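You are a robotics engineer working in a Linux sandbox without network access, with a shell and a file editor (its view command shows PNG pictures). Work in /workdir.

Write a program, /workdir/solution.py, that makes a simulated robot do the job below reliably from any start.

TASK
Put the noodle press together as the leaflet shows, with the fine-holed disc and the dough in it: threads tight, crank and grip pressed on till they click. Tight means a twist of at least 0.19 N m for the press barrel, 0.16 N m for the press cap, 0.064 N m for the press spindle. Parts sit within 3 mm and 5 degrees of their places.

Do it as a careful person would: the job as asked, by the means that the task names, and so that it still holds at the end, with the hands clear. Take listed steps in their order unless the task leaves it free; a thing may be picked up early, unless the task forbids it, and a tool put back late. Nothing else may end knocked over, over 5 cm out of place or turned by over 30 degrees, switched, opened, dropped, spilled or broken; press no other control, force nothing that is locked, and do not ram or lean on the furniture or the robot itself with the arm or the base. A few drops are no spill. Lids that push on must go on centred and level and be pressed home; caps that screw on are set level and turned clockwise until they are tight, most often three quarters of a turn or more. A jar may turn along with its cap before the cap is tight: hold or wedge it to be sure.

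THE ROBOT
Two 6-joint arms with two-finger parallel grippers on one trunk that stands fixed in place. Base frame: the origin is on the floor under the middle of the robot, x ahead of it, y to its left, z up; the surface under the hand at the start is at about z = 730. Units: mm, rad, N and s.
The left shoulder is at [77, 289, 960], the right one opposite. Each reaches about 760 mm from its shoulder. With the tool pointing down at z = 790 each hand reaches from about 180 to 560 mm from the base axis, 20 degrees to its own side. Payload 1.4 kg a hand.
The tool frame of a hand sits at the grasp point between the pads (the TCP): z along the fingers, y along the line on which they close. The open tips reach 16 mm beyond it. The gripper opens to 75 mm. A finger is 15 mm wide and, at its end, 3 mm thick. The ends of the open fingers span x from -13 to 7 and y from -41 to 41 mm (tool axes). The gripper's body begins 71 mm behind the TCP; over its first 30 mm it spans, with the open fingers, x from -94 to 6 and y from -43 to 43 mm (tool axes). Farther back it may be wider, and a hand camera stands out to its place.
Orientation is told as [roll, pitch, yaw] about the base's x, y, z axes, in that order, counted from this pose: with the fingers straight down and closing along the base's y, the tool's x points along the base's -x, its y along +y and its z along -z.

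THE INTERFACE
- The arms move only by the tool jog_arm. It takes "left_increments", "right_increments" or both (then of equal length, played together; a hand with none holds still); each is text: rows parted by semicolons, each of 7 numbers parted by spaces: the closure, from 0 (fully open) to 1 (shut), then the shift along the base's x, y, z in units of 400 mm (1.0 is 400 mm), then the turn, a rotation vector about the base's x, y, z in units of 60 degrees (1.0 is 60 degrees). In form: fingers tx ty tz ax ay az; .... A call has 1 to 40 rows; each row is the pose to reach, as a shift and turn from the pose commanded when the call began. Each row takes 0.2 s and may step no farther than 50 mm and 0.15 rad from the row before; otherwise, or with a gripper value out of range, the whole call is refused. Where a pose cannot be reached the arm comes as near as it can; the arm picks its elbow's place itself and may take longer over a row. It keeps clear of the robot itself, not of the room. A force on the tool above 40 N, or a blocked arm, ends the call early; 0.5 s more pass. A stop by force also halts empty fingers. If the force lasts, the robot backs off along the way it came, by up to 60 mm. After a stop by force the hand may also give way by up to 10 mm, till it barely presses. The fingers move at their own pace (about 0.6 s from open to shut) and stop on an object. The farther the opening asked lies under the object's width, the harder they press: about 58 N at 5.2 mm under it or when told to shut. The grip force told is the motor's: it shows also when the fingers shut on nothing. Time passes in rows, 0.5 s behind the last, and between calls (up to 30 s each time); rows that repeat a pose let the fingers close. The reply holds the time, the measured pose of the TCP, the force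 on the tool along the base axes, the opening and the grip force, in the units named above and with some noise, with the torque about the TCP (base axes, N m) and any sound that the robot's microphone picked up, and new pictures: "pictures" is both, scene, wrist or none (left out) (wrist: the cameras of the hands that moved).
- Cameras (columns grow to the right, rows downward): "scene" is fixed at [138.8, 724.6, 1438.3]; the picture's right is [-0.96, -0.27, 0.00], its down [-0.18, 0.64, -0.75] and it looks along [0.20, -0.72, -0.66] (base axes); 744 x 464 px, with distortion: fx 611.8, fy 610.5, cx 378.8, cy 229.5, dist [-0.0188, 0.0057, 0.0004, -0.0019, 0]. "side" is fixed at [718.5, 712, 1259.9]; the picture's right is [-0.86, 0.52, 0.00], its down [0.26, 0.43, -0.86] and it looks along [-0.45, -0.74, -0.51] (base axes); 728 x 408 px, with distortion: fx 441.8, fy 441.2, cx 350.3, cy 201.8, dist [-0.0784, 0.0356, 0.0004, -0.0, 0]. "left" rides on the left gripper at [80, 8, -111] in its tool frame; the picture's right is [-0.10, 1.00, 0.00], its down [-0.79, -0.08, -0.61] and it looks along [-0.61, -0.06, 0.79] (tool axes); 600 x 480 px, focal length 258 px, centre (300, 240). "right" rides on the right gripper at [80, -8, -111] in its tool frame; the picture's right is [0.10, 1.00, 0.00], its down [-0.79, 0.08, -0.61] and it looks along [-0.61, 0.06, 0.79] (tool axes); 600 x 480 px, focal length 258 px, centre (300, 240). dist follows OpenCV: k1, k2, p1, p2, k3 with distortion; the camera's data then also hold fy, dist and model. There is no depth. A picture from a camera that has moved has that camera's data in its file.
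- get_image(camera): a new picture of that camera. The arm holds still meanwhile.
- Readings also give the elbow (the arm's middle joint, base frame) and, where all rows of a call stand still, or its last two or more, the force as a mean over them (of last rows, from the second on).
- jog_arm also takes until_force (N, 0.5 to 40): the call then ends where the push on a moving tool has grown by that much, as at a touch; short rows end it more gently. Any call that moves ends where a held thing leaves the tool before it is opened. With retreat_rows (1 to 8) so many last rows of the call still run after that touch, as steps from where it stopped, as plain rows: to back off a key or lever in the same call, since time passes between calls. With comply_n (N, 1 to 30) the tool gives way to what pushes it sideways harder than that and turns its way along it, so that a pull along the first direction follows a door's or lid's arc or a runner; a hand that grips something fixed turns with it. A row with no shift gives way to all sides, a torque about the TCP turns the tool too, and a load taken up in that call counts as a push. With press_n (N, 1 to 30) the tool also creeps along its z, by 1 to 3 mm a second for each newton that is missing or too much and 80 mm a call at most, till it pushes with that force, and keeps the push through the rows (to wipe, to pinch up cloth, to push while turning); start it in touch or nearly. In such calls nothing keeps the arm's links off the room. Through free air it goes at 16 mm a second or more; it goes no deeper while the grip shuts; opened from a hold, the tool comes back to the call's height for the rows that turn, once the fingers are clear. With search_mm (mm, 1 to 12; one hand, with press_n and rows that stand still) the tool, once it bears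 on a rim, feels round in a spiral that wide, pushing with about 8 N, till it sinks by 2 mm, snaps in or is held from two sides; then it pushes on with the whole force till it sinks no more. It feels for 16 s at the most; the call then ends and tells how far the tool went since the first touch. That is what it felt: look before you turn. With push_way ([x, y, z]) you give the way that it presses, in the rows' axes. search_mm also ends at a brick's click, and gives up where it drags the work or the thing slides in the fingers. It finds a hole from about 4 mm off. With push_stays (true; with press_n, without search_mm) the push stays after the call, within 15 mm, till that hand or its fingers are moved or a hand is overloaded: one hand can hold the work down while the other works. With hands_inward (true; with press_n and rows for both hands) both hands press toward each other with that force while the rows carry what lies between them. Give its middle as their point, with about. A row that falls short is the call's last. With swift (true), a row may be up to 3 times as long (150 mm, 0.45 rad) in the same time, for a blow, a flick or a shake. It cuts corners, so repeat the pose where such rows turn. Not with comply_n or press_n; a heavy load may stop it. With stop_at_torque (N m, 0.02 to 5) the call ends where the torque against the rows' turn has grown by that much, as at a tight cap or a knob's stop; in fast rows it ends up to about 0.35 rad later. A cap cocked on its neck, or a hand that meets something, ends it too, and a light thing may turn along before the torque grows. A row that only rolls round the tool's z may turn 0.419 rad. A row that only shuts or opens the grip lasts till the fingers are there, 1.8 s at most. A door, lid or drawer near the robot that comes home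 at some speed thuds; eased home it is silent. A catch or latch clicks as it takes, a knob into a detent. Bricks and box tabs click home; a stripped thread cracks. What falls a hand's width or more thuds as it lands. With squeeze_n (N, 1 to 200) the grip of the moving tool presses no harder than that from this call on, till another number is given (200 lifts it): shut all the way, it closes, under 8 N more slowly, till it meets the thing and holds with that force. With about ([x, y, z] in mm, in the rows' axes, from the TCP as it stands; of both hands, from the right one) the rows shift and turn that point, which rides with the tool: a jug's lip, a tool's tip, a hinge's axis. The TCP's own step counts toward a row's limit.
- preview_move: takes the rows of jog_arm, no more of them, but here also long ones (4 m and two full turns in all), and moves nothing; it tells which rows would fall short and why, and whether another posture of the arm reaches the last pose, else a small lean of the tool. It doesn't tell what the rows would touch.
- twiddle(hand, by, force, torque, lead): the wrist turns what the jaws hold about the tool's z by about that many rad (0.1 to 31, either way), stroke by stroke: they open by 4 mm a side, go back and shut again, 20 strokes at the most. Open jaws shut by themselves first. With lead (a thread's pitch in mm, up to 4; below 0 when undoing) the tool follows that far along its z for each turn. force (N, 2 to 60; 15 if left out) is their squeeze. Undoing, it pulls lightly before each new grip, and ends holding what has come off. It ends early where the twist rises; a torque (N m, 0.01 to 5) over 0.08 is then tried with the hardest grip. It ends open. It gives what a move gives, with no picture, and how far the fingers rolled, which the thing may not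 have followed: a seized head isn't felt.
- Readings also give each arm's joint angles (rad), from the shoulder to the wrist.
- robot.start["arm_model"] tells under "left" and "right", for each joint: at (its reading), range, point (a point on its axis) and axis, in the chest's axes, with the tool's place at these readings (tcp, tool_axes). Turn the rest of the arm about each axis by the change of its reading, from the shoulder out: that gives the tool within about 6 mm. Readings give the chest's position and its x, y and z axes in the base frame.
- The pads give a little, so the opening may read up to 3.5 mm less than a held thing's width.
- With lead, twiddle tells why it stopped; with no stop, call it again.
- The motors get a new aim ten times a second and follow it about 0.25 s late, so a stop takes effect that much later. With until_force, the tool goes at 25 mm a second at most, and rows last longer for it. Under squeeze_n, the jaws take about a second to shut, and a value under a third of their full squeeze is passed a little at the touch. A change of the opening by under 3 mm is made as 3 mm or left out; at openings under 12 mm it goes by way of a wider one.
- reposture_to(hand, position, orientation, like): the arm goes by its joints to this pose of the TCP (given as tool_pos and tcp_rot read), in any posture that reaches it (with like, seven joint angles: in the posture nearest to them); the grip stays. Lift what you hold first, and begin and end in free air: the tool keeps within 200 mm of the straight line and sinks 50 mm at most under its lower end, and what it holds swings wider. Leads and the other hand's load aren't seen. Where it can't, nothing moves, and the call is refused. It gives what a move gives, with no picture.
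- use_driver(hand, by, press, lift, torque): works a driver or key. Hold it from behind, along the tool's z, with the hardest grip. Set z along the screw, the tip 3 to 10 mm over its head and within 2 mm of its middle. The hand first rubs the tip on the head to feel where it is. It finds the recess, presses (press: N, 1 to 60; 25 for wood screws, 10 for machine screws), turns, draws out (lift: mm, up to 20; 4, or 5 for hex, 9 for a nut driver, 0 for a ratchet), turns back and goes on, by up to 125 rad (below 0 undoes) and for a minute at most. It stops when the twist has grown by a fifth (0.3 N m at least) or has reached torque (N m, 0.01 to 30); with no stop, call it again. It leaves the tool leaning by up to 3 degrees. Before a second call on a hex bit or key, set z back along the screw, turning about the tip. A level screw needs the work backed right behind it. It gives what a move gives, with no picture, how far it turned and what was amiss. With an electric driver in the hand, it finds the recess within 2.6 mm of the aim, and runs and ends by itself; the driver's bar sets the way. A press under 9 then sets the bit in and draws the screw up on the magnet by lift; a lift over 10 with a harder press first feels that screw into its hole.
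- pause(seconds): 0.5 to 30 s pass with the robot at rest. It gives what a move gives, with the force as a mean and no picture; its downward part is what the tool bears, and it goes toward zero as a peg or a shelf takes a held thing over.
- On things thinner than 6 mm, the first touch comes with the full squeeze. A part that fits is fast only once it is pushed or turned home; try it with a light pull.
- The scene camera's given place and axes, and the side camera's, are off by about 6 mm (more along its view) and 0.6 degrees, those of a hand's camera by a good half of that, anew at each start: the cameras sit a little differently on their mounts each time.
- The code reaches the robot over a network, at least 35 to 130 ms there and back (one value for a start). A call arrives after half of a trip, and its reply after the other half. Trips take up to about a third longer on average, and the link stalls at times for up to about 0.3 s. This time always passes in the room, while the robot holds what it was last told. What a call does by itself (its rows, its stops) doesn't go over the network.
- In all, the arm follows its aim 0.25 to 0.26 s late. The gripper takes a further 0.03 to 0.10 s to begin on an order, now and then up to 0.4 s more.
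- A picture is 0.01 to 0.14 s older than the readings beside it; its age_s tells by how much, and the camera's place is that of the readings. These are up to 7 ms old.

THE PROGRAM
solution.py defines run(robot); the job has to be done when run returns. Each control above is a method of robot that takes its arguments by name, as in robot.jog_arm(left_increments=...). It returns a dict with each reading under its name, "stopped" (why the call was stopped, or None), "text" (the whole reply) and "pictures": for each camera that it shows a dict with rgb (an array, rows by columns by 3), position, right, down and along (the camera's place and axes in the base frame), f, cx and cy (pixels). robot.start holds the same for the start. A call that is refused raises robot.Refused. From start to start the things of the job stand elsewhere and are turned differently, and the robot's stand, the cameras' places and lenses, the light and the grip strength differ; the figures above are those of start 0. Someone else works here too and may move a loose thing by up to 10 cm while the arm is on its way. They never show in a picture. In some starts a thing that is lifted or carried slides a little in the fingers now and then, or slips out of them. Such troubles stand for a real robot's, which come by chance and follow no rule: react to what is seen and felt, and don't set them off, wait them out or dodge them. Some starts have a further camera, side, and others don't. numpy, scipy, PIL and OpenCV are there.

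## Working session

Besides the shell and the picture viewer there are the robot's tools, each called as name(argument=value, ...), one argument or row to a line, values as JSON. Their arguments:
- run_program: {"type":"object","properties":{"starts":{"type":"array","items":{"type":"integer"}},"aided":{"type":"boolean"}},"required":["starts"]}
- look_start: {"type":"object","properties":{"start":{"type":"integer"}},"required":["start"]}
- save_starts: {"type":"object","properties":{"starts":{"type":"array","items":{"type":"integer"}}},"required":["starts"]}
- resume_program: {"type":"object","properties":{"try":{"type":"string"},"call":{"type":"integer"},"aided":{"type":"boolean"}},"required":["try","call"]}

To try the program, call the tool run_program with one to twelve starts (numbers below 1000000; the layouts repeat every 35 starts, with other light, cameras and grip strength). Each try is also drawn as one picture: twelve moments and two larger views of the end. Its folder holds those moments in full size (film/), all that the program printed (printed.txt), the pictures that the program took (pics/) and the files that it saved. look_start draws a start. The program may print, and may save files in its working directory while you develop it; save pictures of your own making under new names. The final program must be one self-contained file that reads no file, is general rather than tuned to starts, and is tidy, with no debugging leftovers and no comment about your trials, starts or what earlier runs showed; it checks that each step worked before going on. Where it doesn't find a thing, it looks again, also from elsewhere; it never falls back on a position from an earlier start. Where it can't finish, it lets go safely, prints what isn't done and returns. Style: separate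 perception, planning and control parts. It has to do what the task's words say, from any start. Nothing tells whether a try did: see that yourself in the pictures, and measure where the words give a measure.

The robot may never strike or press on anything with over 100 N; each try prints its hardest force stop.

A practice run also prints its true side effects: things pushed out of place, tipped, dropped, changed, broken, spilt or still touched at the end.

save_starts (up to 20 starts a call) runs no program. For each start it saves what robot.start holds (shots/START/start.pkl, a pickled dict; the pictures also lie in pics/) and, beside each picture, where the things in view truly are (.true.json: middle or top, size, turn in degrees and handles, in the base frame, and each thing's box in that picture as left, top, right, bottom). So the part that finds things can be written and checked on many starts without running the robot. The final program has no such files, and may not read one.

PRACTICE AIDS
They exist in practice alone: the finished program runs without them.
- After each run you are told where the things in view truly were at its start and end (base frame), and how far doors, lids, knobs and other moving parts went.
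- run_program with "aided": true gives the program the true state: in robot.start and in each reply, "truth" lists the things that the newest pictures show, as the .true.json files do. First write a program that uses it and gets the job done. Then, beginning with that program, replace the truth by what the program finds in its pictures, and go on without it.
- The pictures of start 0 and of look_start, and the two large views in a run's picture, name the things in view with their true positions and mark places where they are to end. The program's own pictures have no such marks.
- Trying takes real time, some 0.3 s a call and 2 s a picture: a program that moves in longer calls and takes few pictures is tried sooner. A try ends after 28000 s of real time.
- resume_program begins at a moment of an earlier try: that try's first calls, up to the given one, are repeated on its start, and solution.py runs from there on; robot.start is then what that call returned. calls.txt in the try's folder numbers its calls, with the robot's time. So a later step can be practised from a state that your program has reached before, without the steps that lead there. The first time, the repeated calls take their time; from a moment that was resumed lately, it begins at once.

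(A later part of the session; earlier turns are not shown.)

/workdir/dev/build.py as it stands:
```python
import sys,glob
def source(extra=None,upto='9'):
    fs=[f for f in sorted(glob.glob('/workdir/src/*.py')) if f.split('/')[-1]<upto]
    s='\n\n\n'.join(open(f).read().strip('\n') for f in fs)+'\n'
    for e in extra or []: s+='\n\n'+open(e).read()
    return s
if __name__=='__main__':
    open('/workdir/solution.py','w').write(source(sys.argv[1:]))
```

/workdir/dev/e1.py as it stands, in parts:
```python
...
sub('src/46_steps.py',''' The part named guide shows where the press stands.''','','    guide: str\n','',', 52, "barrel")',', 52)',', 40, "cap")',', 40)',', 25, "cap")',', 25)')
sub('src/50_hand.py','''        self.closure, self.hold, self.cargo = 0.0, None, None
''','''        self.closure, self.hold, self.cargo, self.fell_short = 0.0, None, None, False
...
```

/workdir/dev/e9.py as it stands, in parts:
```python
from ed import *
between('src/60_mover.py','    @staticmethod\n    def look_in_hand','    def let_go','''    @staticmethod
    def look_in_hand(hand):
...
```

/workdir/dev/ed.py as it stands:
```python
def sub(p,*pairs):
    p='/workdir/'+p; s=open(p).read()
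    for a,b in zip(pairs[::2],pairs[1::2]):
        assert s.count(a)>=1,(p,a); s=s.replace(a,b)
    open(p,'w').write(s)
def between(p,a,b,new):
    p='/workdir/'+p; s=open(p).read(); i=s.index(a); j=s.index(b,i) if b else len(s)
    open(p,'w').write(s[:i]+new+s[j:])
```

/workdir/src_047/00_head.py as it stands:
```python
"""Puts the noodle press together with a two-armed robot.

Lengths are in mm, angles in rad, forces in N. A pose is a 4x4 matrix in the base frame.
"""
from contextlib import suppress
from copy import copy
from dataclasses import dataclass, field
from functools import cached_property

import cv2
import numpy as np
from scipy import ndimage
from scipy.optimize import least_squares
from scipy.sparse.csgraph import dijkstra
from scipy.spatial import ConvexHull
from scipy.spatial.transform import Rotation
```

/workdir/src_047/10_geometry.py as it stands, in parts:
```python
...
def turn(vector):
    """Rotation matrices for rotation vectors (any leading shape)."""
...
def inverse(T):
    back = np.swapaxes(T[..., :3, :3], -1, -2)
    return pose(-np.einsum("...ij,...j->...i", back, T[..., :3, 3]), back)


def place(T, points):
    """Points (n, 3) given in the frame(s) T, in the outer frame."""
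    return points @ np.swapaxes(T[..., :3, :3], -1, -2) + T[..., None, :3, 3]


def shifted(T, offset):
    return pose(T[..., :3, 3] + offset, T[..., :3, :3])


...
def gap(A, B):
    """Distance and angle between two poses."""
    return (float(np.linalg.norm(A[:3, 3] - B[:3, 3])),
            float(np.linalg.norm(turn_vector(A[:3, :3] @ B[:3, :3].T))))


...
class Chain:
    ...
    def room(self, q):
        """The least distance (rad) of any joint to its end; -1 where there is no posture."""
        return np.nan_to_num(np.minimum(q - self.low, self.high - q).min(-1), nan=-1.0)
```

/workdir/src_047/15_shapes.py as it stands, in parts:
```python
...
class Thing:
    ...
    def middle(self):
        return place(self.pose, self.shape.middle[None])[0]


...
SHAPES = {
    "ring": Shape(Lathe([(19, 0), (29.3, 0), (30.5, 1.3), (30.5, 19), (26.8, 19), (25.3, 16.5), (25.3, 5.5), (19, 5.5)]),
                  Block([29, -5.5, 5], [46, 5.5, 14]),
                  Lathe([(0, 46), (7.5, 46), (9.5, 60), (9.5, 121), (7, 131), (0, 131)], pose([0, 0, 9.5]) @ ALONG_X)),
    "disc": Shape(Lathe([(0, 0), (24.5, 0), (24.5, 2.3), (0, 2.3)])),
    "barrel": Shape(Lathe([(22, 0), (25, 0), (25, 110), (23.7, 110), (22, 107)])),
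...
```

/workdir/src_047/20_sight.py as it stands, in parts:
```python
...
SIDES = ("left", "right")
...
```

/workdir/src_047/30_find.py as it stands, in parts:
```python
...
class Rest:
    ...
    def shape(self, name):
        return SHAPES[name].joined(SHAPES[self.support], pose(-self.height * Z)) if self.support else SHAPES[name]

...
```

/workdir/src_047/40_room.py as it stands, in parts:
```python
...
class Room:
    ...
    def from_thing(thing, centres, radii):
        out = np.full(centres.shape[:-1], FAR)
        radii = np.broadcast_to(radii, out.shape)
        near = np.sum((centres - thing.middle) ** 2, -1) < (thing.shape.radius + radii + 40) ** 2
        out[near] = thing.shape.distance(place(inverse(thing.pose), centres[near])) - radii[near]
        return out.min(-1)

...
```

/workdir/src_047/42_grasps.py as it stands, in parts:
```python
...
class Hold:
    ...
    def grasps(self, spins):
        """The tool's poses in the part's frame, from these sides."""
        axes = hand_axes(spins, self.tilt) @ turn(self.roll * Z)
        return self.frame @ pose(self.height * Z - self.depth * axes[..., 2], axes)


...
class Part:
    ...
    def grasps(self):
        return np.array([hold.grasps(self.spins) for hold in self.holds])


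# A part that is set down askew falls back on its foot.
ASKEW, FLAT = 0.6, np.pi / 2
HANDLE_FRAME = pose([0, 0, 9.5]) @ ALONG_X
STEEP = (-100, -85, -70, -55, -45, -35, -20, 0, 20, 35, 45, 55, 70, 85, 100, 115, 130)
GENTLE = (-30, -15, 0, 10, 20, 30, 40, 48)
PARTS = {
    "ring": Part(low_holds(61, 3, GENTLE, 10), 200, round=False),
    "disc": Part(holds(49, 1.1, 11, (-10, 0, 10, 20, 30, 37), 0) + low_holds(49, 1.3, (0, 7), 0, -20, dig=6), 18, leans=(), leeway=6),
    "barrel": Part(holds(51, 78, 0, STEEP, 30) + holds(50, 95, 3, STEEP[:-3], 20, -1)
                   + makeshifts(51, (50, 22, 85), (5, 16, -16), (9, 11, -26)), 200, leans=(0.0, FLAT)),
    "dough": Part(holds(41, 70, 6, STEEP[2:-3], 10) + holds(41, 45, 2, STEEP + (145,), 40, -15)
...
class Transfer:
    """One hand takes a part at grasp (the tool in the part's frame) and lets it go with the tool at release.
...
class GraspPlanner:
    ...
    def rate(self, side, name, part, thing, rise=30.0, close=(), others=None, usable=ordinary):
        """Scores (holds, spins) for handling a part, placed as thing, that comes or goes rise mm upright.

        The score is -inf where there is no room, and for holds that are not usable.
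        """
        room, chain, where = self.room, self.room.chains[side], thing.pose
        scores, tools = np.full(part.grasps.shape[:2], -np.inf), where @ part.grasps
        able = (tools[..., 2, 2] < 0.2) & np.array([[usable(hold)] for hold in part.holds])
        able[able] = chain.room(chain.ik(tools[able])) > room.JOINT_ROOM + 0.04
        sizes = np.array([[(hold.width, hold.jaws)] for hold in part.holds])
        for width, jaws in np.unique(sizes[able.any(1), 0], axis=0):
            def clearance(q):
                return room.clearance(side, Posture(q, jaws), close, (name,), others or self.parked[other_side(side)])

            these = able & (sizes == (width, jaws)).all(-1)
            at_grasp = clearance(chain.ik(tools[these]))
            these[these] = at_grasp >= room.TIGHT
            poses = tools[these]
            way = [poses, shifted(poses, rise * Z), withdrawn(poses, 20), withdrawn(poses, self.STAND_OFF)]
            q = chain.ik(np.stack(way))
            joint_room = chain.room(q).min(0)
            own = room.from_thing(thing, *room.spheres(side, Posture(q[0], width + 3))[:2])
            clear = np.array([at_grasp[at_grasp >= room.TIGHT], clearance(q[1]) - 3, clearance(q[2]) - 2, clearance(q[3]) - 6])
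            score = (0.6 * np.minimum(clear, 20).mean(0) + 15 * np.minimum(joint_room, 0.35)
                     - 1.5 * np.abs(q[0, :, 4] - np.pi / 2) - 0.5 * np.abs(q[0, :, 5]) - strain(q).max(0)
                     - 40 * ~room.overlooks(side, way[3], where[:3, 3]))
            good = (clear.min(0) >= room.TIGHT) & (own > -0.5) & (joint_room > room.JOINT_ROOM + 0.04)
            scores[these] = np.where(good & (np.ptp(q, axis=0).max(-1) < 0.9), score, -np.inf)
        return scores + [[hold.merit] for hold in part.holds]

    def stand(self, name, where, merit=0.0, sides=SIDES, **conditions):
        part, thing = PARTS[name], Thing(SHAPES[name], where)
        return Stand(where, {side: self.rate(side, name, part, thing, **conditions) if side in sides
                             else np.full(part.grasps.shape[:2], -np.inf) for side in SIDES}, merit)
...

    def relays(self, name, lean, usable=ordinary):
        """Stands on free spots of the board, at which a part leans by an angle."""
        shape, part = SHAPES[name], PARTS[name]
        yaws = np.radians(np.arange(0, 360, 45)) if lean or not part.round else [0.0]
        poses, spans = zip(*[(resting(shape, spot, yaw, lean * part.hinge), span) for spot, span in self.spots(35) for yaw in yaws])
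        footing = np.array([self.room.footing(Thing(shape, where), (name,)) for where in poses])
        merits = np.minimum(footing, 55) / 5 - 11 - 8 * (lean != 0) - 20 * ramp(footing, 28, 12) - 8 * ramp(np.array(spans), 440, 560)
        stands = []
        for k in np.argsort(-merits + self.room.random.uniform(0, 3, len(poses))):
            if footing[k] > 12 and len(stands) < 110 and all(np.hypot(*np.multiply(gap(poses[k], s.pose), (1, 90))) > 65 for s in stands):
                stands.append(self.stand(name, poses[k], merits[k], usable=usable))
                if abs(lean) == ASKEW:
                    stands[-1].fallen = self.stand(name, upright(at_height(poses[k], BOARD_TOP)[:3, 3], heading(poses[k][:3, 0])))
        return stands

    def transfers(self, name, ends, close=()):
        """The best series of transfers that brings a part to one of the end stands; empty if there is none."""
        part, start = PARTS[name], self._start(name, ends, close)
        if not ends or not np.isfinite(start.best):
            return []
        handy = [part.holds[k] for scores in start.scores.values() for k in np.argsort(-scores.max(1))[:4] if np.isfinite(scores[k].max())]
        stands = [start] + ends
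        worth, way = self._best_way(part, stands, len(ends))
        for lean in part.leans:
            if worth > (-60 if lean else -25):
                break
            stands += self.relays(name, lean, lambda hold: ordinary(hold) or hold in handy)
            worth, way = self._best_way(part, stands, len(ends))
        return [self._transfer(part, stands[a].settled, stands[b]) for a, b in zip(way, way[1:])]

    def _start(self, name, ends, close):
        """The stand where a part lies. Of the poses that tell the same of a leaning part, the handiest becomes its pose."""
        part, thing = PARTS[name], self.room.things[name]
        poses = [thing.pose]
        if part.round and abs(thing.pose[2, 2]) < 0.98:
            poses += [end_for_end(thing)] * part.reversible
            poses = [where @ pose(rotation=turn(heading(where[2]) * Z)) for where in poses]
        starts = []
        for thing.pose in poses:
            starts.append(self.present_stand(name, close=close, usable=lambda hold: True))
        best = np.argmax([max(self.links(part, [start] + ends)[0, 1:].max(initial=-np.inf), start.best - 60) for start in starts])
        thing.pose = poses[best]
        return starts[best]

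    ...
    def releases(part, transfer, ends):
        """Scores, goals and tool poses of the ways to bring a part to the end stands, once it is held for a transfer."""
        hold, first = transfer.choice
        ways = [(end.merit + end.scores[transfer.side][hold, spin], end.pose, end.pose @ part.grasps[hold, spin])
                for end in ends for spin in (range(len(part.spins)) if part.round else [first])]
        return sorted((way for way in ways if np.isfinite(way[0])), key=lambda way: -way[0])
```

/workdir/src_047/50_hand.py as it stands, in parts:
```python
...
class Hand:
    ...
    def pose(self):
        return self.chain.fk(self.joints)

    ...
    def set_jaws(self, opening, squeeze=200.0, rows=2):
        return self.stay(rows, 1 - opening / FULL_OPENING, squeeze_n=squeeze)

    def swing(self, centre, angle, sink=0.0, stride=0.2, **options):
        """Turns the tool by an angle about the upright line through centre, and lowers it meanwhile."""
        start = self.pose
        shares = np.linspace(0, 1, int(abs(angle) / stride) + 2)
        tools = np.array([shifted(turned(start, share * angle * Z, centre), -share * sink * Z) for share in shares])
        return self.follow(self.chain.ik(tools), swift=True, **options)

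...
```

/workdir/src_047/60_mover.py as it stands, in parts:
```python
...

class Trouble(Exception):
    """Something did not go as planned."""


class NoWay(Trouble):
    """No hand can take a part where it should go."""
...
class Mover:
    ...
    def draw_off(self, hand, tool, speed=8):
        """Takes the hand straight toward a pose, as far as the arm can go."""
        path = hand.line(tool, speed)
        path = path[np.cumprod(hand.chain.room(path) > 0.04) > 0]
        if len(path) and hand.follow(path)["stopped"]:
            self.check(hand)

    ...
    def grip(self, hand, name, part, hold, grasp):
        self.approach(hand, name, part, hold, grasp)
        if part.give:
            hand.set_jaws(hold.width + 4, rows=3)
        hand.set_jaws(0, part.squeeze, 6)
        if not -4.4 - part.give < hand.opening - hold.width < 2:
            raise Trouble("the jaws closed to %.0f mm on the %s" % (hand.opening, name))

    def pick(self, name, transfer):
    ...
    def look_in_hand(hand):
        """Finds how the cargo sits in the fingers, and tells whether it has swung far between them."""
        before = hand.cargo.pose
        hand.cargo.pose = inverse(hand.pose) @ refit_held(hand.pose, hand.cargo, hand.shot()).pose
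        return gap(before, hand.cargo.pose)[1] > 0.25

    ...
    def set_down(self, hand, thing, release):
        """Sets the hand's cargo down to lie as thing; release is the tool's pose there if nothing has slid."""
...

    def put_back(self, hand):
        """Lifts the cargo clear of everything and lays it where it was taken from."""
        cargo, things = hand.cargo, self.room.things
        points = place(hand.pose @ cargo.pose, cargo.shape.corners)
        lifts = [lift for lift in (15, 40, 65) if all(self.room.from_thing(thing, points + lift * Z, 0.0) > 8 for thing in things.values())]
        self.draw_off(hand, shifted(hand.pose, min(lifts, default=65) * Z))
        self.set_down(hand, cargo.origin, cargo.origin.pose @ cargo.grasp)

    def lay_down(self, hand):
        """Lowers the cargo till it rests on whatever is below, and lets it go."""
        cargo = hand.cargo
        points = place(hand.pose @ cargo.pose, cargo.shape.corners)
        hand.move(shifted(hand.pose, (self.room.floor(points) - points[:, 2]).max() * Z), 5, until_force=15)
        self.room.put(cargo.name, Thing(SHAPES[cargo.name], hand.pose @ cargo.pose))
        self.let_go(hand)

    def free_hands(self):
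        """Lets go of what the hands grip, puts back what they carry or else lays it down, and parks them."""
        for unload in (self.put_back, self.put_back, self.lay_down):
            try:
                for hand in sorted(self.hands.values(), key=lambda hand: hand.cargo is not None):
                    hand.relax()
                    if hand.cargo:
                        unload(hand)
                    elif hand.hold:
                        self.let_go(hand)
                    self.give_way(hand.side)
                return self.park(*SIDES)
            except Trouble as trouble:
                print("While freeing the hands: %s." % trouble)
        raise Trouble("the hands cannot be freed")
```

```bash
cd /workdir/dev; cat > e.py <<'E'
from ed import *
sub('src/00_head.py','import dataclass, field','import dataclass, field, replace')
sub('src/42_grasps.py',
'''        return scores + [[hold.merit] for hold in part.holds]

    def stand(self, name, where, merit=0.0, sides=SIDES, **conditions):
        part, thing = PARTS[name], Thing(SHAPES[name], where)
''','''        return scores + [[hold.merit - part.droop(hold, thing)] for hold in part.holds]

    def stand(self, name, where, merit=0.0, sides=SIDES, part=None, **conditions):
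        part, thing = part or PARTS[name], Thing(SHAPES[name], where)
''',
'''        return np.array([hold.grasps(self.spins) for hold in self.holds])
''','''        return np.array([hold.grasps(self.spins) for hold in self.holds])

    def droop(self, hold, thing):
        """How bad a hold is for a soft part, which swings in its light grip unless its weight hangs below that."""
        lever = abs(hold.height - thing.shape.middle[2]) * np.hypot(*thing.pose[:2, 2])
        return 4.5 * max(lever - 10, 0) if self.give else 0.0

    def as_held(self, hold, grasp):
        """This part with one hold only, at which the tool has the pose grasp in the part's frame."""
        part = replace(self, holds=[hold])
        part.grasps = (pose(rotation=turn(np.outer(self.spins * self.round, Z))) @ grasp)[None]
        return part
''',
'''    def relays(self, name, lean, usable=ordinary):''','''    def relays(self, name, lean, **conditions):''',
'''merits[k], usable=usable))''','''merits[k], **conditions))''',
'''self.relays(name, lean, lambda hold''','''self.relays(name, lean, usable=lambda hold''',
'''    def _start(self, name, ends, close):''','''    def way_down(self, side, name, hold, grasp):
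        """The best transfer that sets a part down somewhere, just as it is held; None if there is none."""
        part = PARTS[name].as_held(hold, grasp)
        stands = [stand for lean in part.leans or (0.0,) if abs(lean) != ASKEW
                  for stand in self.relays(name, lean, sides=(side,), part=part, usable=lambda hold: True)]
        ways = self.releases(part, Transfer(side, hold, grasp, None, None, (0, 0)), stands)
        return Transfer(side, hold, grasp, *ways[0][1:], (0, 0)) if ways else None

    def _start(self, name, ends, close):''')
sub('src/60_mover.py',
'''        hand.set_jaws(0, part.squeeze, 6)
''','''        hand.set_jaws(0, part.squeeze, 6)
        if part.give:
            hand.lock_jaws(part.squeeze)
''')
between('src/60_mover.py','    def put_back(','    def lay_down(','''    def lift_clear(self, hand):
        """Lifts the cargo clear of everything."""
        points, things = place(hand.pose @ hand.cargo.pose, hand.cargo.shape.corners), self.room.things.values()
        lifts = [lift for lift in (15, 40, 65) if all(self.room.from_thing(thing, points + lift * Z, 0.0) > 8 for thing in things)]
        self.draw_off(hand, shifted(hand.pose, min(lifts, default=65) * Z))

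    def put_back(self, hand):
        """Lays the cargo where it was taken from, unless it leant there or has swung in the fingers since."""
        cargo = hand.cargo
        if cargo.origin.tilted or gap(inverse(cargo.pose), cargo.grasp)[1] > SWUNG:
            with suppress(NoWay):
                return self.put_aside(hand)
        self.lift_clear(hand)
        self.set_down(hand, cargo.origin, cargo.origin.pose @ cargo.grasp)

    def put_aside(self, hand):
        """Sets the cargo down wherever the hand can."""
        cargo = hand.cargo
        transfer = self.planner.way_down(hand.side, cargo.name, hand.hold, inverse(cargo.pose))
        if transfer is None:
            raise NoWay("there is no spot to set the %s down on" % cargo.name)
        self.lift_clear(hand)
        cargo.grasp = transfer.grasp
        self.set_down(hand, Thing(SHAPES[cargo.name], transfer.goal), transfer.release)

''')
sub('src/60_mover.py','(self.put_back, self.put_back, self.lay_down)','(self.put_back, self.put_aside, self.put_back, self.lay_down)',
'puts back what they carry or else lays it down, and parks them','sets down what they carry as well as may be, and parks them',
'return gap(before, hand.cargo.pose)[1] > 0.25','return gap(before, hand.cargo.pose)[1] > SWUNG',
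'''class Trouble(Exception):''','''SWUNG = 0.25  # A part that has turned by more than this between the fingers no longer suits its plan.


class Trouble(Exception):''')
sub('src/50_hand.py','''    def swing(self''','''    def lock_jaws(self, squeeze):
        """Asks for the opening that the jaws have; told to shut, they would snap further whenever a soft part gives."""
        return self.set_jaws(self.opening - 0.4, squeeze)

    def swing(self''')
E
python3 e.py; cd ..; grep -n "relays(" src/*; cat dev/dry.py | cut -c1-250
```

```text
src/42_grasps.py:242:    def relays(self, name, lean, **conditions):
src/42_grasps.py:268:            stands += self.relays(name, lean, usable=lambda hold: ordinary(hold) or hold in handy)
src/42_grasps.py:276:                  for stand in self.relays(name, lean, sides=(side,), part=part, usable=lambda hold: True)]
src/46_steps.py:121:        options += [(stand.merit - 30, stand.pose) for stand in self.grasps.relays("ring", 0.0)[:30] if stand.best > -20]
src/46_steps.py:176:            return [stand for lean in PARTS[name].leans for stand in self.grasps.relays(name, lean)]
src/64_fitter.py:184:        stands = self.mover.planner.relays("ring", 0.0)
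# dry run of all planning on surveyed layouts: dry.py seed layouts...
from lib import *
def setup(s,seed):
    cal,D=survey(s); cal.shift_ranges(); F=found(s); rng=np.random.default_rng(seed*100+s)
    discs=[f for f in F if f.name=='disc']; fine=min(discs,key=lambda f:np.linalg.norm(f.middle-D['C']['fine-holed disc']))
    things={}
    for k,f in enumerate(F):
        if f.name=='barrel' and knurl_lead(f.pose,nearest_shots(f,cal.shots,4))<0: f.pose=end_for_end(f)
        if f.name=='dough' and f.pose[2,2]<-0.1: f.pose=end_for_end(f)
        things[f.name if f.name!='disc' or f is fine else 'spare disc %d'%k]=f
    cal.shots=[]
    if seed:
        B=cal.board_pose; cal.board=cal.board+rng.normal(0,[8,10,0.02])*(1 if seed<10 else 2); M=cal.board_pose@inverse(B)
        for t in things.values(): t.pose=M@t.pose
    job=Job.__new__(Job); job.room=room=Room(cal); job.grasps=GraspPlanner(room); room.postures=dict(job.grasps.parked); room.things=things
    job.sites=SitePlanner(room,job.grasps); job.steps,job.site=list(STEPS),None
    return job,rng
class DryMover(Mover):
    def __init__(s,job,rng): s.room,s.planner,s.rng,s.log=job.room,job.grasps,rng,[]; s.hands={k:None for k in SIDES}
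    def park(s,*a): pass
    def pick(s,name,t):
        class H: pass
        h=H(); h.side=t.side; h.opening=t.hold.width
        h.cargo=Cargo(SHAPES[name],inverse(t.grasp),name,t.grasp,s.room.take(name))
        s.log.append('%s:%s%d/%d/%d'%(name[:3],t.side[0],round(np.degrees(t.hold.tilt)),t.hold.height,t.hold.depth) if name in LOOSE else name[:3]+t.side[0]); return h
    def set_down(s,h,thing,release):
        thing.pose=shifted(thing.pose,s.rng.normal(0,[3,3,0])); s.room.put(h.cargo.name,thing)
class DryFitter(Fitter):
    def set_on(s,step):
        ends=s.sites.end_stands(step,s.ring.pose,s.places)
        hand,t=s.mover.fetch(step.name,ends)
        plan=s.sites.hovering(step,t,ends,hand.opening,hand.cargo)
        if plan is None: raise Trouble('no hovering '+step.name)
        s.note(step.name,at_height(inverse(s.ring.pose)@plan[0],step.seat))
        if step.name=='spindle': s.note('spindle',upright(step.seat*Z,s.mover.rng.uniform(0,1.57)))
    def secure(s,step):
        if step.thread or step.name=='grip':
            score,hold,grasp=s.sites.press_hold(HOLDER,HANDLE)
            if not np.isfinite(score): raise Trouble('no handle hold '+step.name)
            others=Posture(s.room.chains[HOLDER].ik(s.ring.pose@grasp),hold.jaws)
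            if step.thread:
                a,b=s.sites.stroke(step.thread.hold,s._foot(step),others)
                if a-b<1.2: s.mover.log.append('STROKE %.1f'%(a-b))
            elif not np.isfinite(s.sites.press_hold(TURNER,PARTS['crank'],s.places['crank'],others)[0]): raise Trouble('no hub hold')
def dry(s,seed):
    job,rng=setup(s,seed); job.mover=DryMover(job,rng); job.fitter=DryFitter(job.mover,None,job.sites); t0=time.time(); res='ok'
    try:
        for step in STEPS: job.do(step)
    except Trouble as e: res='FAIL %s: %s'%(step.name,e)
    except Exception as e: res='CRASH %s: %r'%(step.name,e)
    print(seed,s,'%.0fs'%(time.time()-t0),res,'|',' '.join(job.mover.log),flush=True); return job
if __name__=='__main__':
    for s in map(int,sys.argv[2:]): dry(s,int(sys.argv[1]))
```

```bash
cd /workdir && python3 dev/build.py && python3 dev/unused.py; wc -l solution.py; ls src dev | head -150; diff -r src_047 src | head -400
```

```text
unused []
edges 300 {'eye'}
152 3166
3166 solution.py
dev:
an1.py
an2.py
an3.py
an4.pkl
an4.py
an5.py
an6.pkl
an6.py
an7.py
br.py
build.py
c1.py
c2.py
c3.py
c4.py
c5.py
c6.py
c7.py
c8.py
cat.sh
collect1.py
collect2.py
cov.py
d1.py
d10.py
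d11.py
d12.py
d2.py
d3.py
d4.py
d5.py
d6.py
d7.py
d8.py
d9.py
debug.py
dq.py
dq2.py
drop.py
dry.py
e.py
e1.py
e2.py
e9.py
ed.py
exp.py
fing.py
found
fr.py
g1.py
go.sh
h.py
hc.py
im.py
j6.py
jr.py
jumps.py
kin.py
kp.py
lay.py
lg.sh
lib.py
m1.py
m2.py
m3.py
m4.py
mem.py
mkstate.py
mont.py
mv.py
nm.py
p1.py
probe.py
q.py
r1.py
r2.py
r3.py
r4.py
r5.py
r6.py
r7.py
rd.py
s006.pkl
sl.py
sl2.py
sm.sh
sol_033.py
sol_047.py
sp.py
sp2.py
sp3.py
st.py
st2.py
t.py
t1.py
t10.py
t11.py
t2.py
t3.py
t4.py
t5.py
t6.py
t7.py
t8.py
t9.py
th.py
tk.py
unused.py
v
vs.py
w.py
x1.py
x10.py
x2.py
x3.py
x4.py
x5.py
x6.py
x7.py
x8.py
x9.py
x_disc.py
x_flank.py
x_latch.py
x_late.py
xd.py
xl.py

src:
00_head.py
10_geometry.py
15_shapes.py
20_sight.py
25_fit.py
30_find.py
32_tell.py
34_follow.py
40_room.py
42_grasps.py
44_views.py
46_steps.py
50_hand.py
60_mover.py
62_scout.py
64_fitter.py
70_job.py
diff -r src_047/00_head.py src/00_head.py
7c7
< from dataclasses import dataclass, field
---
> from dataclasses import dataclass, field, replace
diff -r src_047/42_grasps.py src/42_grasps.py
94a95,105
>     def droop(self, hold, thing):
>         """How bad a hold is for a soft part, which swings in its light grip unless its weight hangs below that."""
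>         lever = abs(hold.height - thing.shape.middle[2]) * np.hypot(*thing.pose[:2, 2])
>         return 4.5 * max(lever - 10, 0) if self.give else 0.0
> 
>     def as_held(self, hold, grasp):
>         """This part with one hold only, at which the tool has the pose grasp in the part's frame."""
>         part = replace(self, holds=[hold])
>         part.grasps = (pose(rotation=turn(np.outer(self.spins * self.round, Z))) @ grasp)[None]
>         return part
> 
214c225
<         return scores + [[hold.merit] for hold in part.holds]
---
>         return scores + [[hold.merit - part.droop(hold, thing)] for hold in part.holds]
216,217c227,228
<     def stand(self, name, where, merit=0.0, sides=SIDES, **conditions):
<         part, thing = PARTS[name], Thing(SHAPES[name], where)
---
>     def stand(self, name, where, merit=0.0, sides=SIDES, part=None, **conditions):
>         part, thing = part or PARTS[name], Thing(SHAPES[name], where)
231c242
<     def relays(self, name, lean, usable=ordinary):
---
>     def relays(self, name, lean, **conditions):
241c252
<                 stands.append(self.stand(name, poses[k], merits[k], usable=usable))
---
>                 stands.append(self.stand(name, poses[k], merits[k], **conditions))
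257c268
<             stands += self.relays(name, lean, lambda hold: ordinary(hold) or hold in handy)
---
>             stands += self.relays(name, lean, usable=lambda hold: ordinary(hold) or hold in handy)
259a271,278
> 
>     def way_down(self, side, name, hold, grasp):
>         """The best transfer that sets a part down somewhere, just as it is held; None if there is none."""
>         part = PARTS[name].as_held(hold, grasp)
>         stands = [stand for lean in part.leans or (0.0,) if abs(lean) != ASKEW
>                   for stand in self.relays(name, lean, sides=(side,), part=part, usable=lambda hold: True)]
>         ways = self.releases(part, Transfer(side, hold, grasp, None, None, (0, 0)), stands)
>         return Transfer(side, hold, grasp, *ways[0][1:], (0, 0)) if ways else None
diff -r src_047/50_hand.py src/50_hand.py
140a141,144
>     def lock_jaws(self, squeeze):
>         """Asks for the opening that the jaws have; told to shut, they would snap further whenever a soft part gives."""
>         return self.set_jaws(self.opening - 0.4, squeeze)
> 
diff -r src_047/60_mover.py src/60_mover.py
4a5,7
> SWUNG = 0.25  # A part that has turned by more than this between the fingers no longer suits its plan.
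> 
> 
120a124,125
>         if part.give:
>             hand.lock_jaws(part.squeeze)
145c150
<         return gap(before, hand.cargo.pose)[1] > 0.25
---
>         return gap(before, hand.cargo.pose)[1] > SWUNG
183,187c188,191
<     def put_back(self, hand):
<         """Lifts the cargo clear of everything and lays it where it was taken from."""
<         cargo, things = hand.cargo, self.room.things
<         points = place(hand.pose @ cargo.pose, cargo.shape.corners)
<         lifts = [lift for lift in (15, 40, 65) if all(self.room.from_thing(thing, points + lift * Z, 0.0) > 8 for thing in things.values())]
---
>     def lift_clear(self, hand):
>         """Lifts the cargo clear of everything."""
>         points, things = place(hand.pose @ hand.cargo.pose, hand.cargo.shape.corners), self.room.things.values()
>         lifts = [lift for lift in (15, 40, 65) if all(self.room.from_thing(thing, points + lift * Z, 0.0) > 8 for thing in things)]
188a193,200
> 
>     def put_back(self, hand):
>         """Lays the cargo where it was taken from, unless it leant there or has swung in the fingers since."""
>         cargo = hand.cargo
>         if cargo.origin.tilted or gap(inverse(cargo.pose), cargo.grasp)[1] > SWUNG:
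>             with suppress(NoWay):
>                 return self.put_aside(hand)
>         self.lift_clear(hand)
190a203,212
>     def put_aside(self, hand):
>         """Sets the cargo down wherever the hand can."""
>         cargo = hand.cargo
>         transfer = self.planner.way_down(hand.side, cargo.name, hand.hold, inverse(cargo.pose))
>         if transfer is None:
>             raise NoWay("there is no spot to set the %s down on" % cargo.name)
>         self.lift_clear(hand)
>         cargo.grasp = transfer.grasp
>         self.set_down(hand, Thing(SHAPES[cargo.name], transfer.goal), transfer.release)
> 
200,201c222,223
<         """Lets go of what the hands grip, puts back what they carry or else lays it down, and parks them."""
<         for unload in (self.put_back, self.put_back, self.lay_down):
---
>         """Lets go of what the hands grip, sets down what they carry as well as may be, and parks them."""
>         for unload in (self.put_back, self.put_aside, self.put_back, self.lay_down):
```

```bash
cd /workdir && cat src/42_grasps.py
```

```text
# =============================================================================
# Planning: grasps and transfers
# =============================================================================

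@dataclass(eq=False)
class Hold:
    """A way to hold a part: across width at a height on its axis, depth beyond the TCP, leaning by tilt.

    The hand aims lower by the length dig, so that the fingertips are sure to bear on the board. The jaws come
    wider than the part by gape, and close across its axis unless the hand is turned by roll. A makeshift is only
    good for fetching a part from an awkward place.
    """

    width: float
    height: float
    depth: float
    tilt: float
    merit: float = 0.0
    frame: np.ndarray = field(default_factory=lambda: np.eye(4))
    dig: float = 0.0
    gape: float = 16.0
    roll: float = 0.0
    makeshift: bool = False

    @property
    def jaws(self):
        """The opening to come with."""
        return min(FULL_OPENING, self.width + self.gape)

    def grasps(self, spins):
        """The tool's poses in the part's frame, from these sides."""
        axes = hand_axes(spins, self.tilt) @ turn(self.roll * Z)
        return self.frame @ pose(self.height * Z - self.depth * axes[..., 2], axes)


def holds(width, height, depth, tilts, best=0.0, merit=0.0, frame=np.eye(4)):
    """Holds at several tilts (degrees); the nearer to the best tilt, the better."""
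    return [Hold(width, height, depth, np.radians(tilt), merit - abs(tilt - best) / 12, frame) for tilt in tilts]


def low_holds(width, foot, tilts, best=0.0, merit=0.0, dig=0.0):
    """Holds with the fingertips' lowest corner at the height foot."""
    out = holds(width, foot, 10, tilts, best, merit)
    for hold in out:
        hold.height += 6 * np.cos(hold.tilt) + max(7 * np.sin(hold.tilt), -10 * np.sin(hold.tilt))
        hold.dig = dig
    return out


def makeshifts(width, heights, *kinds):
    """Makeshift holds for a part on its side, the first height being the best; each kind is a depth, a gape and a merit."""
    return [Hold(width, height, depth, np.radians(sign * tilt), merit - abs(height - heights[0]) / 5, gape=gape, makeshift=True)
            for height in heights for depth, gape, merit in kinds for sign in (1, -1) for tilt in range(40, 150, 10)]


def end_holds(length, depth, merit):
    """Makeshift holds for a short part on its side, with a finger at each of its ends."""
    return [Hold(length, length / 2, depth, FLAT, merit, roll=sign * FLAT, makeshift=True) for sign in (1, -1)]


def pin_holds():
    """Makeshift holds for the pin of a crank on its flank, with the fingertips' lowest corner on the board."""
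    return [Hold(8, height, 16 - (4 - (10 if tilt > 0 else 7) * np.cos(tilt)) / abs(np.sin(tilt)), tilt, merit,
                 pose(PIN, turn(np.pi / 2 * Z)), dig=3.5, gape=gape, makeshift=True)
            for tilt in np.radians([-80, -70, -60, -50, 55, 65, 75, 85]) for height, gape, merit in ((21, 14, -5), (23, 9, -15))]


def ordinary(hold):
    return not hold.makeshift


@dataclass
class Part:
    """How a part is handled: its holds, the squeeze, and the sides from which it can be taken.

    leans lists the angles, about its axis hinge, at which it can be set down. A soft part yields to the jaws by give at most. It is
    lifted clear by rise, and in the press the jaws may open by leeway. A reversible part is alike at both ends.
    """

    holds: list
    squeeze: float
    spins: np.ndarray = field(default_factory=lambda: np.radians(np.arange(0, 360, 15)))
    round: bool = True
    leans: tuple = (0.0,)
    give: float = 0.0
    rise: float = 30.0
    leeway: float = 16.0
    reversible: bool = False
    hinge: np.ndarray = field(default_factory=lambda: Y)

    @cached_property
    def grasps(self):
        return np.array([hold.grasps(self.spins) for hold in self.holds])

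    def droop(self, hold, thing):
        """How bad a hold is for a soft part, which swings in its light grip unless its weight hangs below that."""
        lever = abs(hold.height - thing.shape.middle[2]) * np.hypot(*thing.pose[:2, 2])
        return 4.5 * max(lever - 10, 0) if self.give else 0.0

    def as_held(self, hold, grasp):
        """This part with one hold only, at which the tool has the pose grasp in the part's frame."""
        part = replace(self, holds=[hold])
        part.grasps = (pose(rotation=turn(np.outer(self.spins * self.round, Z))) @ grasp)[None]
        return part


# A part that is set down askew falls back on its foot.
ASKEW, FLAT = 0.6, np.pi / 2
HANDLE_FRAME = pose([0, 0, 9.5]) @ ALONG_X
STEEP = (-100, -85, -70, -55, -45, -35, -20, 0, 20, 35, 45, 55, 70, 85, 100, 115, 130)
GENTLE = (-30, -15, 0, 10, 20, 30, 40, 48)
PARTS = {
    "ring": Part(low_holds(61, 3, GENTLE, 10), 200, round=False),
    "disc": Part(holds(49, 1.1, 11, (-10, 0, 10, 20, 30, 37), 0) + low_holds(49, 1.3, (0, 7), 0, -20, dig=6), 18, leans=(), leeway=6),
    "barrel": Part(holds(51, 78, 0, STEEP, 30) + holds(50, 95, 3, STEEP[:-3], 20, -1)
                   + makeshifts(51, (50, 22, 85), (5, 16, -16), (9, 11, -26)), 200, leans=(0.0, FLAT)),
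    "dough": Part(holds(41, 70, 6, STEEP[2:-3], 10) + holds(41, 45, 2, STEEP + (145,), 40, -15)
                  + makeshifts(41, (48, 60, 71), (5, 16, -18), (9, 11, -28)), 4.5, leans=(0.0, FLAT), give=10, reversible=True),
    "piston": Part(low_holds(16, 12.5, GENTLE + (-42, 60, 70, 80)) + low_holds(42.6, 2, GENTLE, merit=-15), 30,
                   leans=(0.0, ASKEW), leeway=9),
    "cap": Part(low_holds(57.5, 2.5, GENTLE + (-42, 60, 70)) + low_holds(23.6, 17, GENTLE, merit=-3), 200, leans=(0.0, ASKEW)),
    "spindle": Part(holds(21.2, 103, 3, GENTLE + (60,)) + holds(21.2, 103, 9, (-105, -90, -75, -60, -45, 45, 60, 75, 90, 105), 0, -5),
                    200, leans=(FLAT,), rise=50),
    "crank": Part(low_holds(19, 3.8, (-40, -30, -20, -10, 0, 10, 20, 30, 40), 5) + pin_holds(), 200, np.array([0, np.pi]),
                  round=False, leans=(0.0, ASKEW, -ASKEW), hinge=X),
    "grip": Part(holds(21, 19, 10, STEEP, 30) + makeshifts(21, (19, 9, 28), (12, 16, -16), (12, 8, -26)) + end_holds(35, 9, -24),
                 200, leans=(0.0, FLAT)),
}
RIM = Part(low_holds(61, 16, (0, 10, 20, 30)), 12)
HANDLE = Part(holds(19, 110, 11.5, (-58, -52, -46), -30, 0, HANDLE_FRAME) + holds(19, 110, 11.5, (-40,), -40, -8, HANDLE_FRAME),
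              200, np.array([np.pi]), round=False)


@dataclass
class Stand:
    """A pose of a part, with each side's scores (holds, spins) for handling it there, and the stand that it falls into."""

    pose: np.ndarray
    scores: dict
    merit: float = 0.0
    fallen: "Stand" = None

    @property
    def best(self):
        return max(scores.max() for scores in self.scores.values())

    @property
    def settled(self):
        return self.fallen or self


@dataclass
class Transfer:
    """One hand takes a part at grasp (the tool in the part's frame) and lets it go with the tool at release.

    choice is the grasp's place in the part's table of holds and spins.
    """

    side: str
    hold: Hold
    grasp: np.ndarray
    goal: np.ndarray
    release: np.ndarray
    choice: tuple


def withdrawn(tools, distance):
    return tools @ pose([0, 0, -distance])


def strain(q):
    """How unsteady the arm is for being stretched out."""
    return 8 * ramp(q[..., 2], 1.0, 0.7) + 60 * ramp(q[..., 2], 0.7, 0.4)


def upright(spot, yaw=0.0):
    return pose(spot, turn(yaw * Z))


def resting(shape, spot, yaw, lean):
    """A part with its middle over a spot, turned by the vector lean and then by the angle yaw."""
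    axes = turn(yaw * Z) @ turn(lean)
    return pose(spot - (axes @ shape.middle) * [1, 1, 0] - (shape.corners @ axes[2]).min() * Z, axes)


class GraspPlanner:
    """Chooses hands, holds and spots to set things down by trying them all against the room."""

    STAND_OFF = 45.0
    TRANSFER_COST = 45.0

    def __init__(self, room):
        self.room = room
        self.parked = {side: Posture(room.chains[side].ik(pose([240, -400, 985] * MIRROR[side], hand_axes(-0.5 * MIRROR[side][1], 0.1))))
                       for side in SIDES}

    def rate(self, side, name, part, thing, rise=30.0, close=(), others=None, usable=ordinary):
        """Scores (holds, spins) for handling a part, placed as thing, that comes or goes rise mm upright.

        The score is -inf where there is no room, and for holds that are not usable.
        """
        room, chain, where = self.room, self.room.chains[side], thing.pose
        scores, tools = np.full(part.grasps.shape[:2], -np.inf), where @ part.grasps
        able = (tools[..., 2, 2] < 0.2) & np.array([[usable(hold)] for hold in part.holds])
        able[able] = chain.room(chain.ik(tools[able])) > room.JOINT_ROOM + 0.04
        sizes = np.array([[(hold.width, hold.jaws)] for hold in part.holds])
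        for width, jaws in np.unique(sizes[able.any(1), 0], axis=0):
            def clearance(q):
                return room.clearance(side, Posture(q, jaws), close, (name,), others or self.parked[other_side(side)])

            these = able & (sizes == (width, jaws)).all(-1)
            at_grasp = clearance(chain.ik(tools[these]))
            these[these] = at_grasp >= room.TIGHT
            poses = tools[these]
            way = [poses, shifted(poses, rise * Z), withdrawn(poses, 20), withdrawn(poses, self.STAND_OFF)]
            q = chain.ik(np.stack(way))
            joint_room = chain.room(q).min(0)
            own = room.from_thing(thing, *room.spheres(side, Posture(q[0], width + 3))[:2])
            clear = np.array([at_grasp[at_grasp >= room.TIGHT], clearance(q[1]) - 3, clearance(q[2]) - 2, clearance(q[3]) - 6])
            score = (0.6 * np.minimum(clear, 20).mean(0) + 15 * np.minimum(joint_room, 0.35)
                     - 1.5 * np.abs(q[0, :, 4] - np.pi / 2) - 0.5 * np.abs(q[0, :, 5]) - strain(q).max(0)
                     - 40 * ~room.overlooks(side, way[3], where[:3, 3]))
            good = (clear.min(0) >= room.TIGHT) & (own > -0.5) & (joint_room > room.JOINT_ROOM + 0.04)
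            scores[these] = np.where(good & (np.ptp(q, axis=0).max(-1) < 0.9), score, -np.inf)
        return scores + [[hold.merit - part.droop(hold, thing)] for hold in part.holds]

    def stand(self, name, where, merit=0.0, sides=SIDES, part=None, **conditions):
        part, thing = part or PARTS[name], Thing(SHAPES[name], where)
        return Stand(where, {side: self.rate(side, name, part, thing, **conditions) if side in sides
                             else np.full(part.grasps.shape[:2], -np.inf) for side in SIDES}, merit)

    def present_stand(self, name, **conditions):
        return self.stand(name, self.room.grounded(self.room.things[name]), rise=PARTS[name].rise, **conditions)

    def spots(self, stride):
        """Points on a grid over the board, and how far each lies from the nearer arm's base."""
        x, y = (np.arange(-half + 38, half - 37, stride) for half in BOARD_HALF)
        spots = place(self.room.calibration.board_pose, np.array([(a, b, 0) for a in x for b in y]))
        spans = np.min([np.linalg.norm((spots - chain.base)[:, :2], axis=1) for chain in self.room.chains.values()], 0)
        return [(spot, span) for spot, span in zip(spots, spans) if spot[0] > 230 and span < 560]

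    def relays(self, name, lean, **conditions):
        """Stands on free spots of the board, at which a part leans by an angle."""
        shape, part = SHAPES[name], PARTS[name]
        yaws = np.radians(np.arange(0, 360, 45)) if lean or not part.round else [0.0]
        poses, spans = zip(*[(resting(shape, spot, yaw, lean * part.hinge), span) for spot, span in self.spots(35) for yaw in yaws])
        footing = np.array([self.room.footing(Thing(shape, where), (name,)) for where in poses])
        merits = np.minimum(footing, 55) / 5 - 11 - 8 * (lean != 0) - 20 * ramp(footing, 28, 12) - 8 * ramp(np.array(spans), 440, 560)
        stands = []
        for k in np.argsort(-merits + self.room.random.uniform(0, 3, len(poses))):
            if footing[k] > 12 and len(stands) < 110 and all(np.hypot(*np.multiply(gap(poses[k], s.pose), (1, 90))) > 65 for s in stands):
                stands.append(self.stand(name, poses[k], merits[k], **conditions))
                if abs(lean) == ASKEW:
                    stands[-1].fallen = self.stand(name, upright(at_height(poses[k], BOARD_TOP)[:3, 3], heading(poses[k][:3, 0])))
        return stands

    def transfers(self, name, ends, close=()):
        """The best series of transfers that brings a part to one of the end stands; empty if there is none."""
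        part, start = PARTS[name], self._start(name, ends, close)
        if not ends or not np.isfinite(start.best):
            return []
        handy = [part.holds[k] for scores in start.scores.values() for k in np.argsort(-scores.max(1))[:4] if np.isfinite(scores[k].max())]
        stands = [start] + ends
        worth, way = self._best_way(part, stands, len(ends))
        for lean in part.leans:
            if worth > (-60 if lean else -25):
                break
            stands += self.relays(name, lean, usable=lambda hold: ordinary(hold) or hold in handy)
            worth, way = self._best_way(part, stands, len(ends))
        return [self._transfer(part, stands[a].settled, stands[b]) for a, b in zip(way, way[1:])]

    def way_down(self, side, name, hold, grasp):
        """The best transfer that sets a part down somewhere, just as it is held; None if there is none."""
        part = PARTS[name].as_held(hold, grasp)
        stands = [stand for lean in part.leans or (0.0,) if abs(lean) != ASKEW
                  for stand in self.relays(name, lean, sides=(side,), part=part, usable=lambda hold: True)]
        ways = self.releases(part, Transfer(side, hold, grasp, None, None, (0, 0)), stands)
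        return Transfer(side, hold, grasp, *ways[0][1:], (0, 0)) if ways else None

    def _start(self, name, ends, close):
        """The stand where a part lies. Of the poses that tell the same of a leaning part, the handiest becomes its pose."""
        part, thing = PARTS[name], self.room.things[name]
        poses = [thing.pose]
        if part.round and abs(thing.pose[2, 2]) < 0.98:
            poses += [end_for_end(thing)] * part.reversible
            poses = [where @ pose(rotation=turn(heading(where[2]) * Z)) for where in poses]
        starts = []
        for thing.pose in poses:
            starts.append(self.present_stand(name, close=close, usable=lambda hold: True))
        best = np.argmax([max(self.links(part, [start] + ends)[0, 1:].max(initial=-np.inf), start.best - 60) for start in starts])
        thing.pose = poses[best]
        return starts[best]

    @staticmethod
    def links(part, stands):
        """The worth of the best single transfer from each stand to each other one."""
        def choices(stand):
            return np.concatenate([stand.scores[side].max(1) if part.round else stand.scores[side].ravel() for side in SIDES])

        arrivals = np.array([choices(stand) + stand.merit for stand in stands])
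        return np.array([(choices(stand.settled) + arrivals).max(1) for stand in stands])

    def _best_way(self, part, stands, end_count):
        """The worth of the best way from the first stand to an end stand (they follow it), and its stands."""
        links = self.links(part, stands) - self.TRANSFER_COST
        links[1:1 + end_count] = -np.inf
        worth, ways = links[0], [[0, k] for k in range(len(stands))]
        for _ in range(2):
            longer = worth[:, None] + links
            ways = [ways[j] + [k] if longer[j, k] > worth[k] else ways[k] for k, j in enumerate(longer.argmax(0))]
            worth = np.maximum(worth, longer.max(0))
        end = 1 + worth[1:1 + end_count].argmax()
        return worth[end], ways[end] if np.isfinite(worth[end]) else []

    @staticmethod
    def _transfer(part, start, end):
        taken, given = (np.array([stand.scores[side] for side in SIDES]) for stand in (start, end))
        total = taken + (given.max(-1, keepdims=True) if part.round else given)
        side, hold, first = np.unravel_index(total.argmax(), total.shape)
        second = given[side, hold].argmax() if part.round else first
        return Transfer(SIDES[side], part.holds[hold], part.grasps[hold, first], end.settled.pose,
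                        end.pose @ part.grasps[hold, second], (hold, first))

    @staticmethod
    def releases(part, transfer, ends):
        """Scores, goals and tool poses of the ways to bring a part to the end stands, once it is held for a transfer."""
        hold, first = transfer.choice
        ways = [(end.merit + end.scores[transfer.side][hold, spin], end.pose, end.pose @ part.grasps[hold, spin])
                for end in ends for spin in (range(len(part.spins)) if part.round else [first])]
        return sorted((way for way in ways if np.isfinite(way[0])), key=lambda way: -way[0])
```

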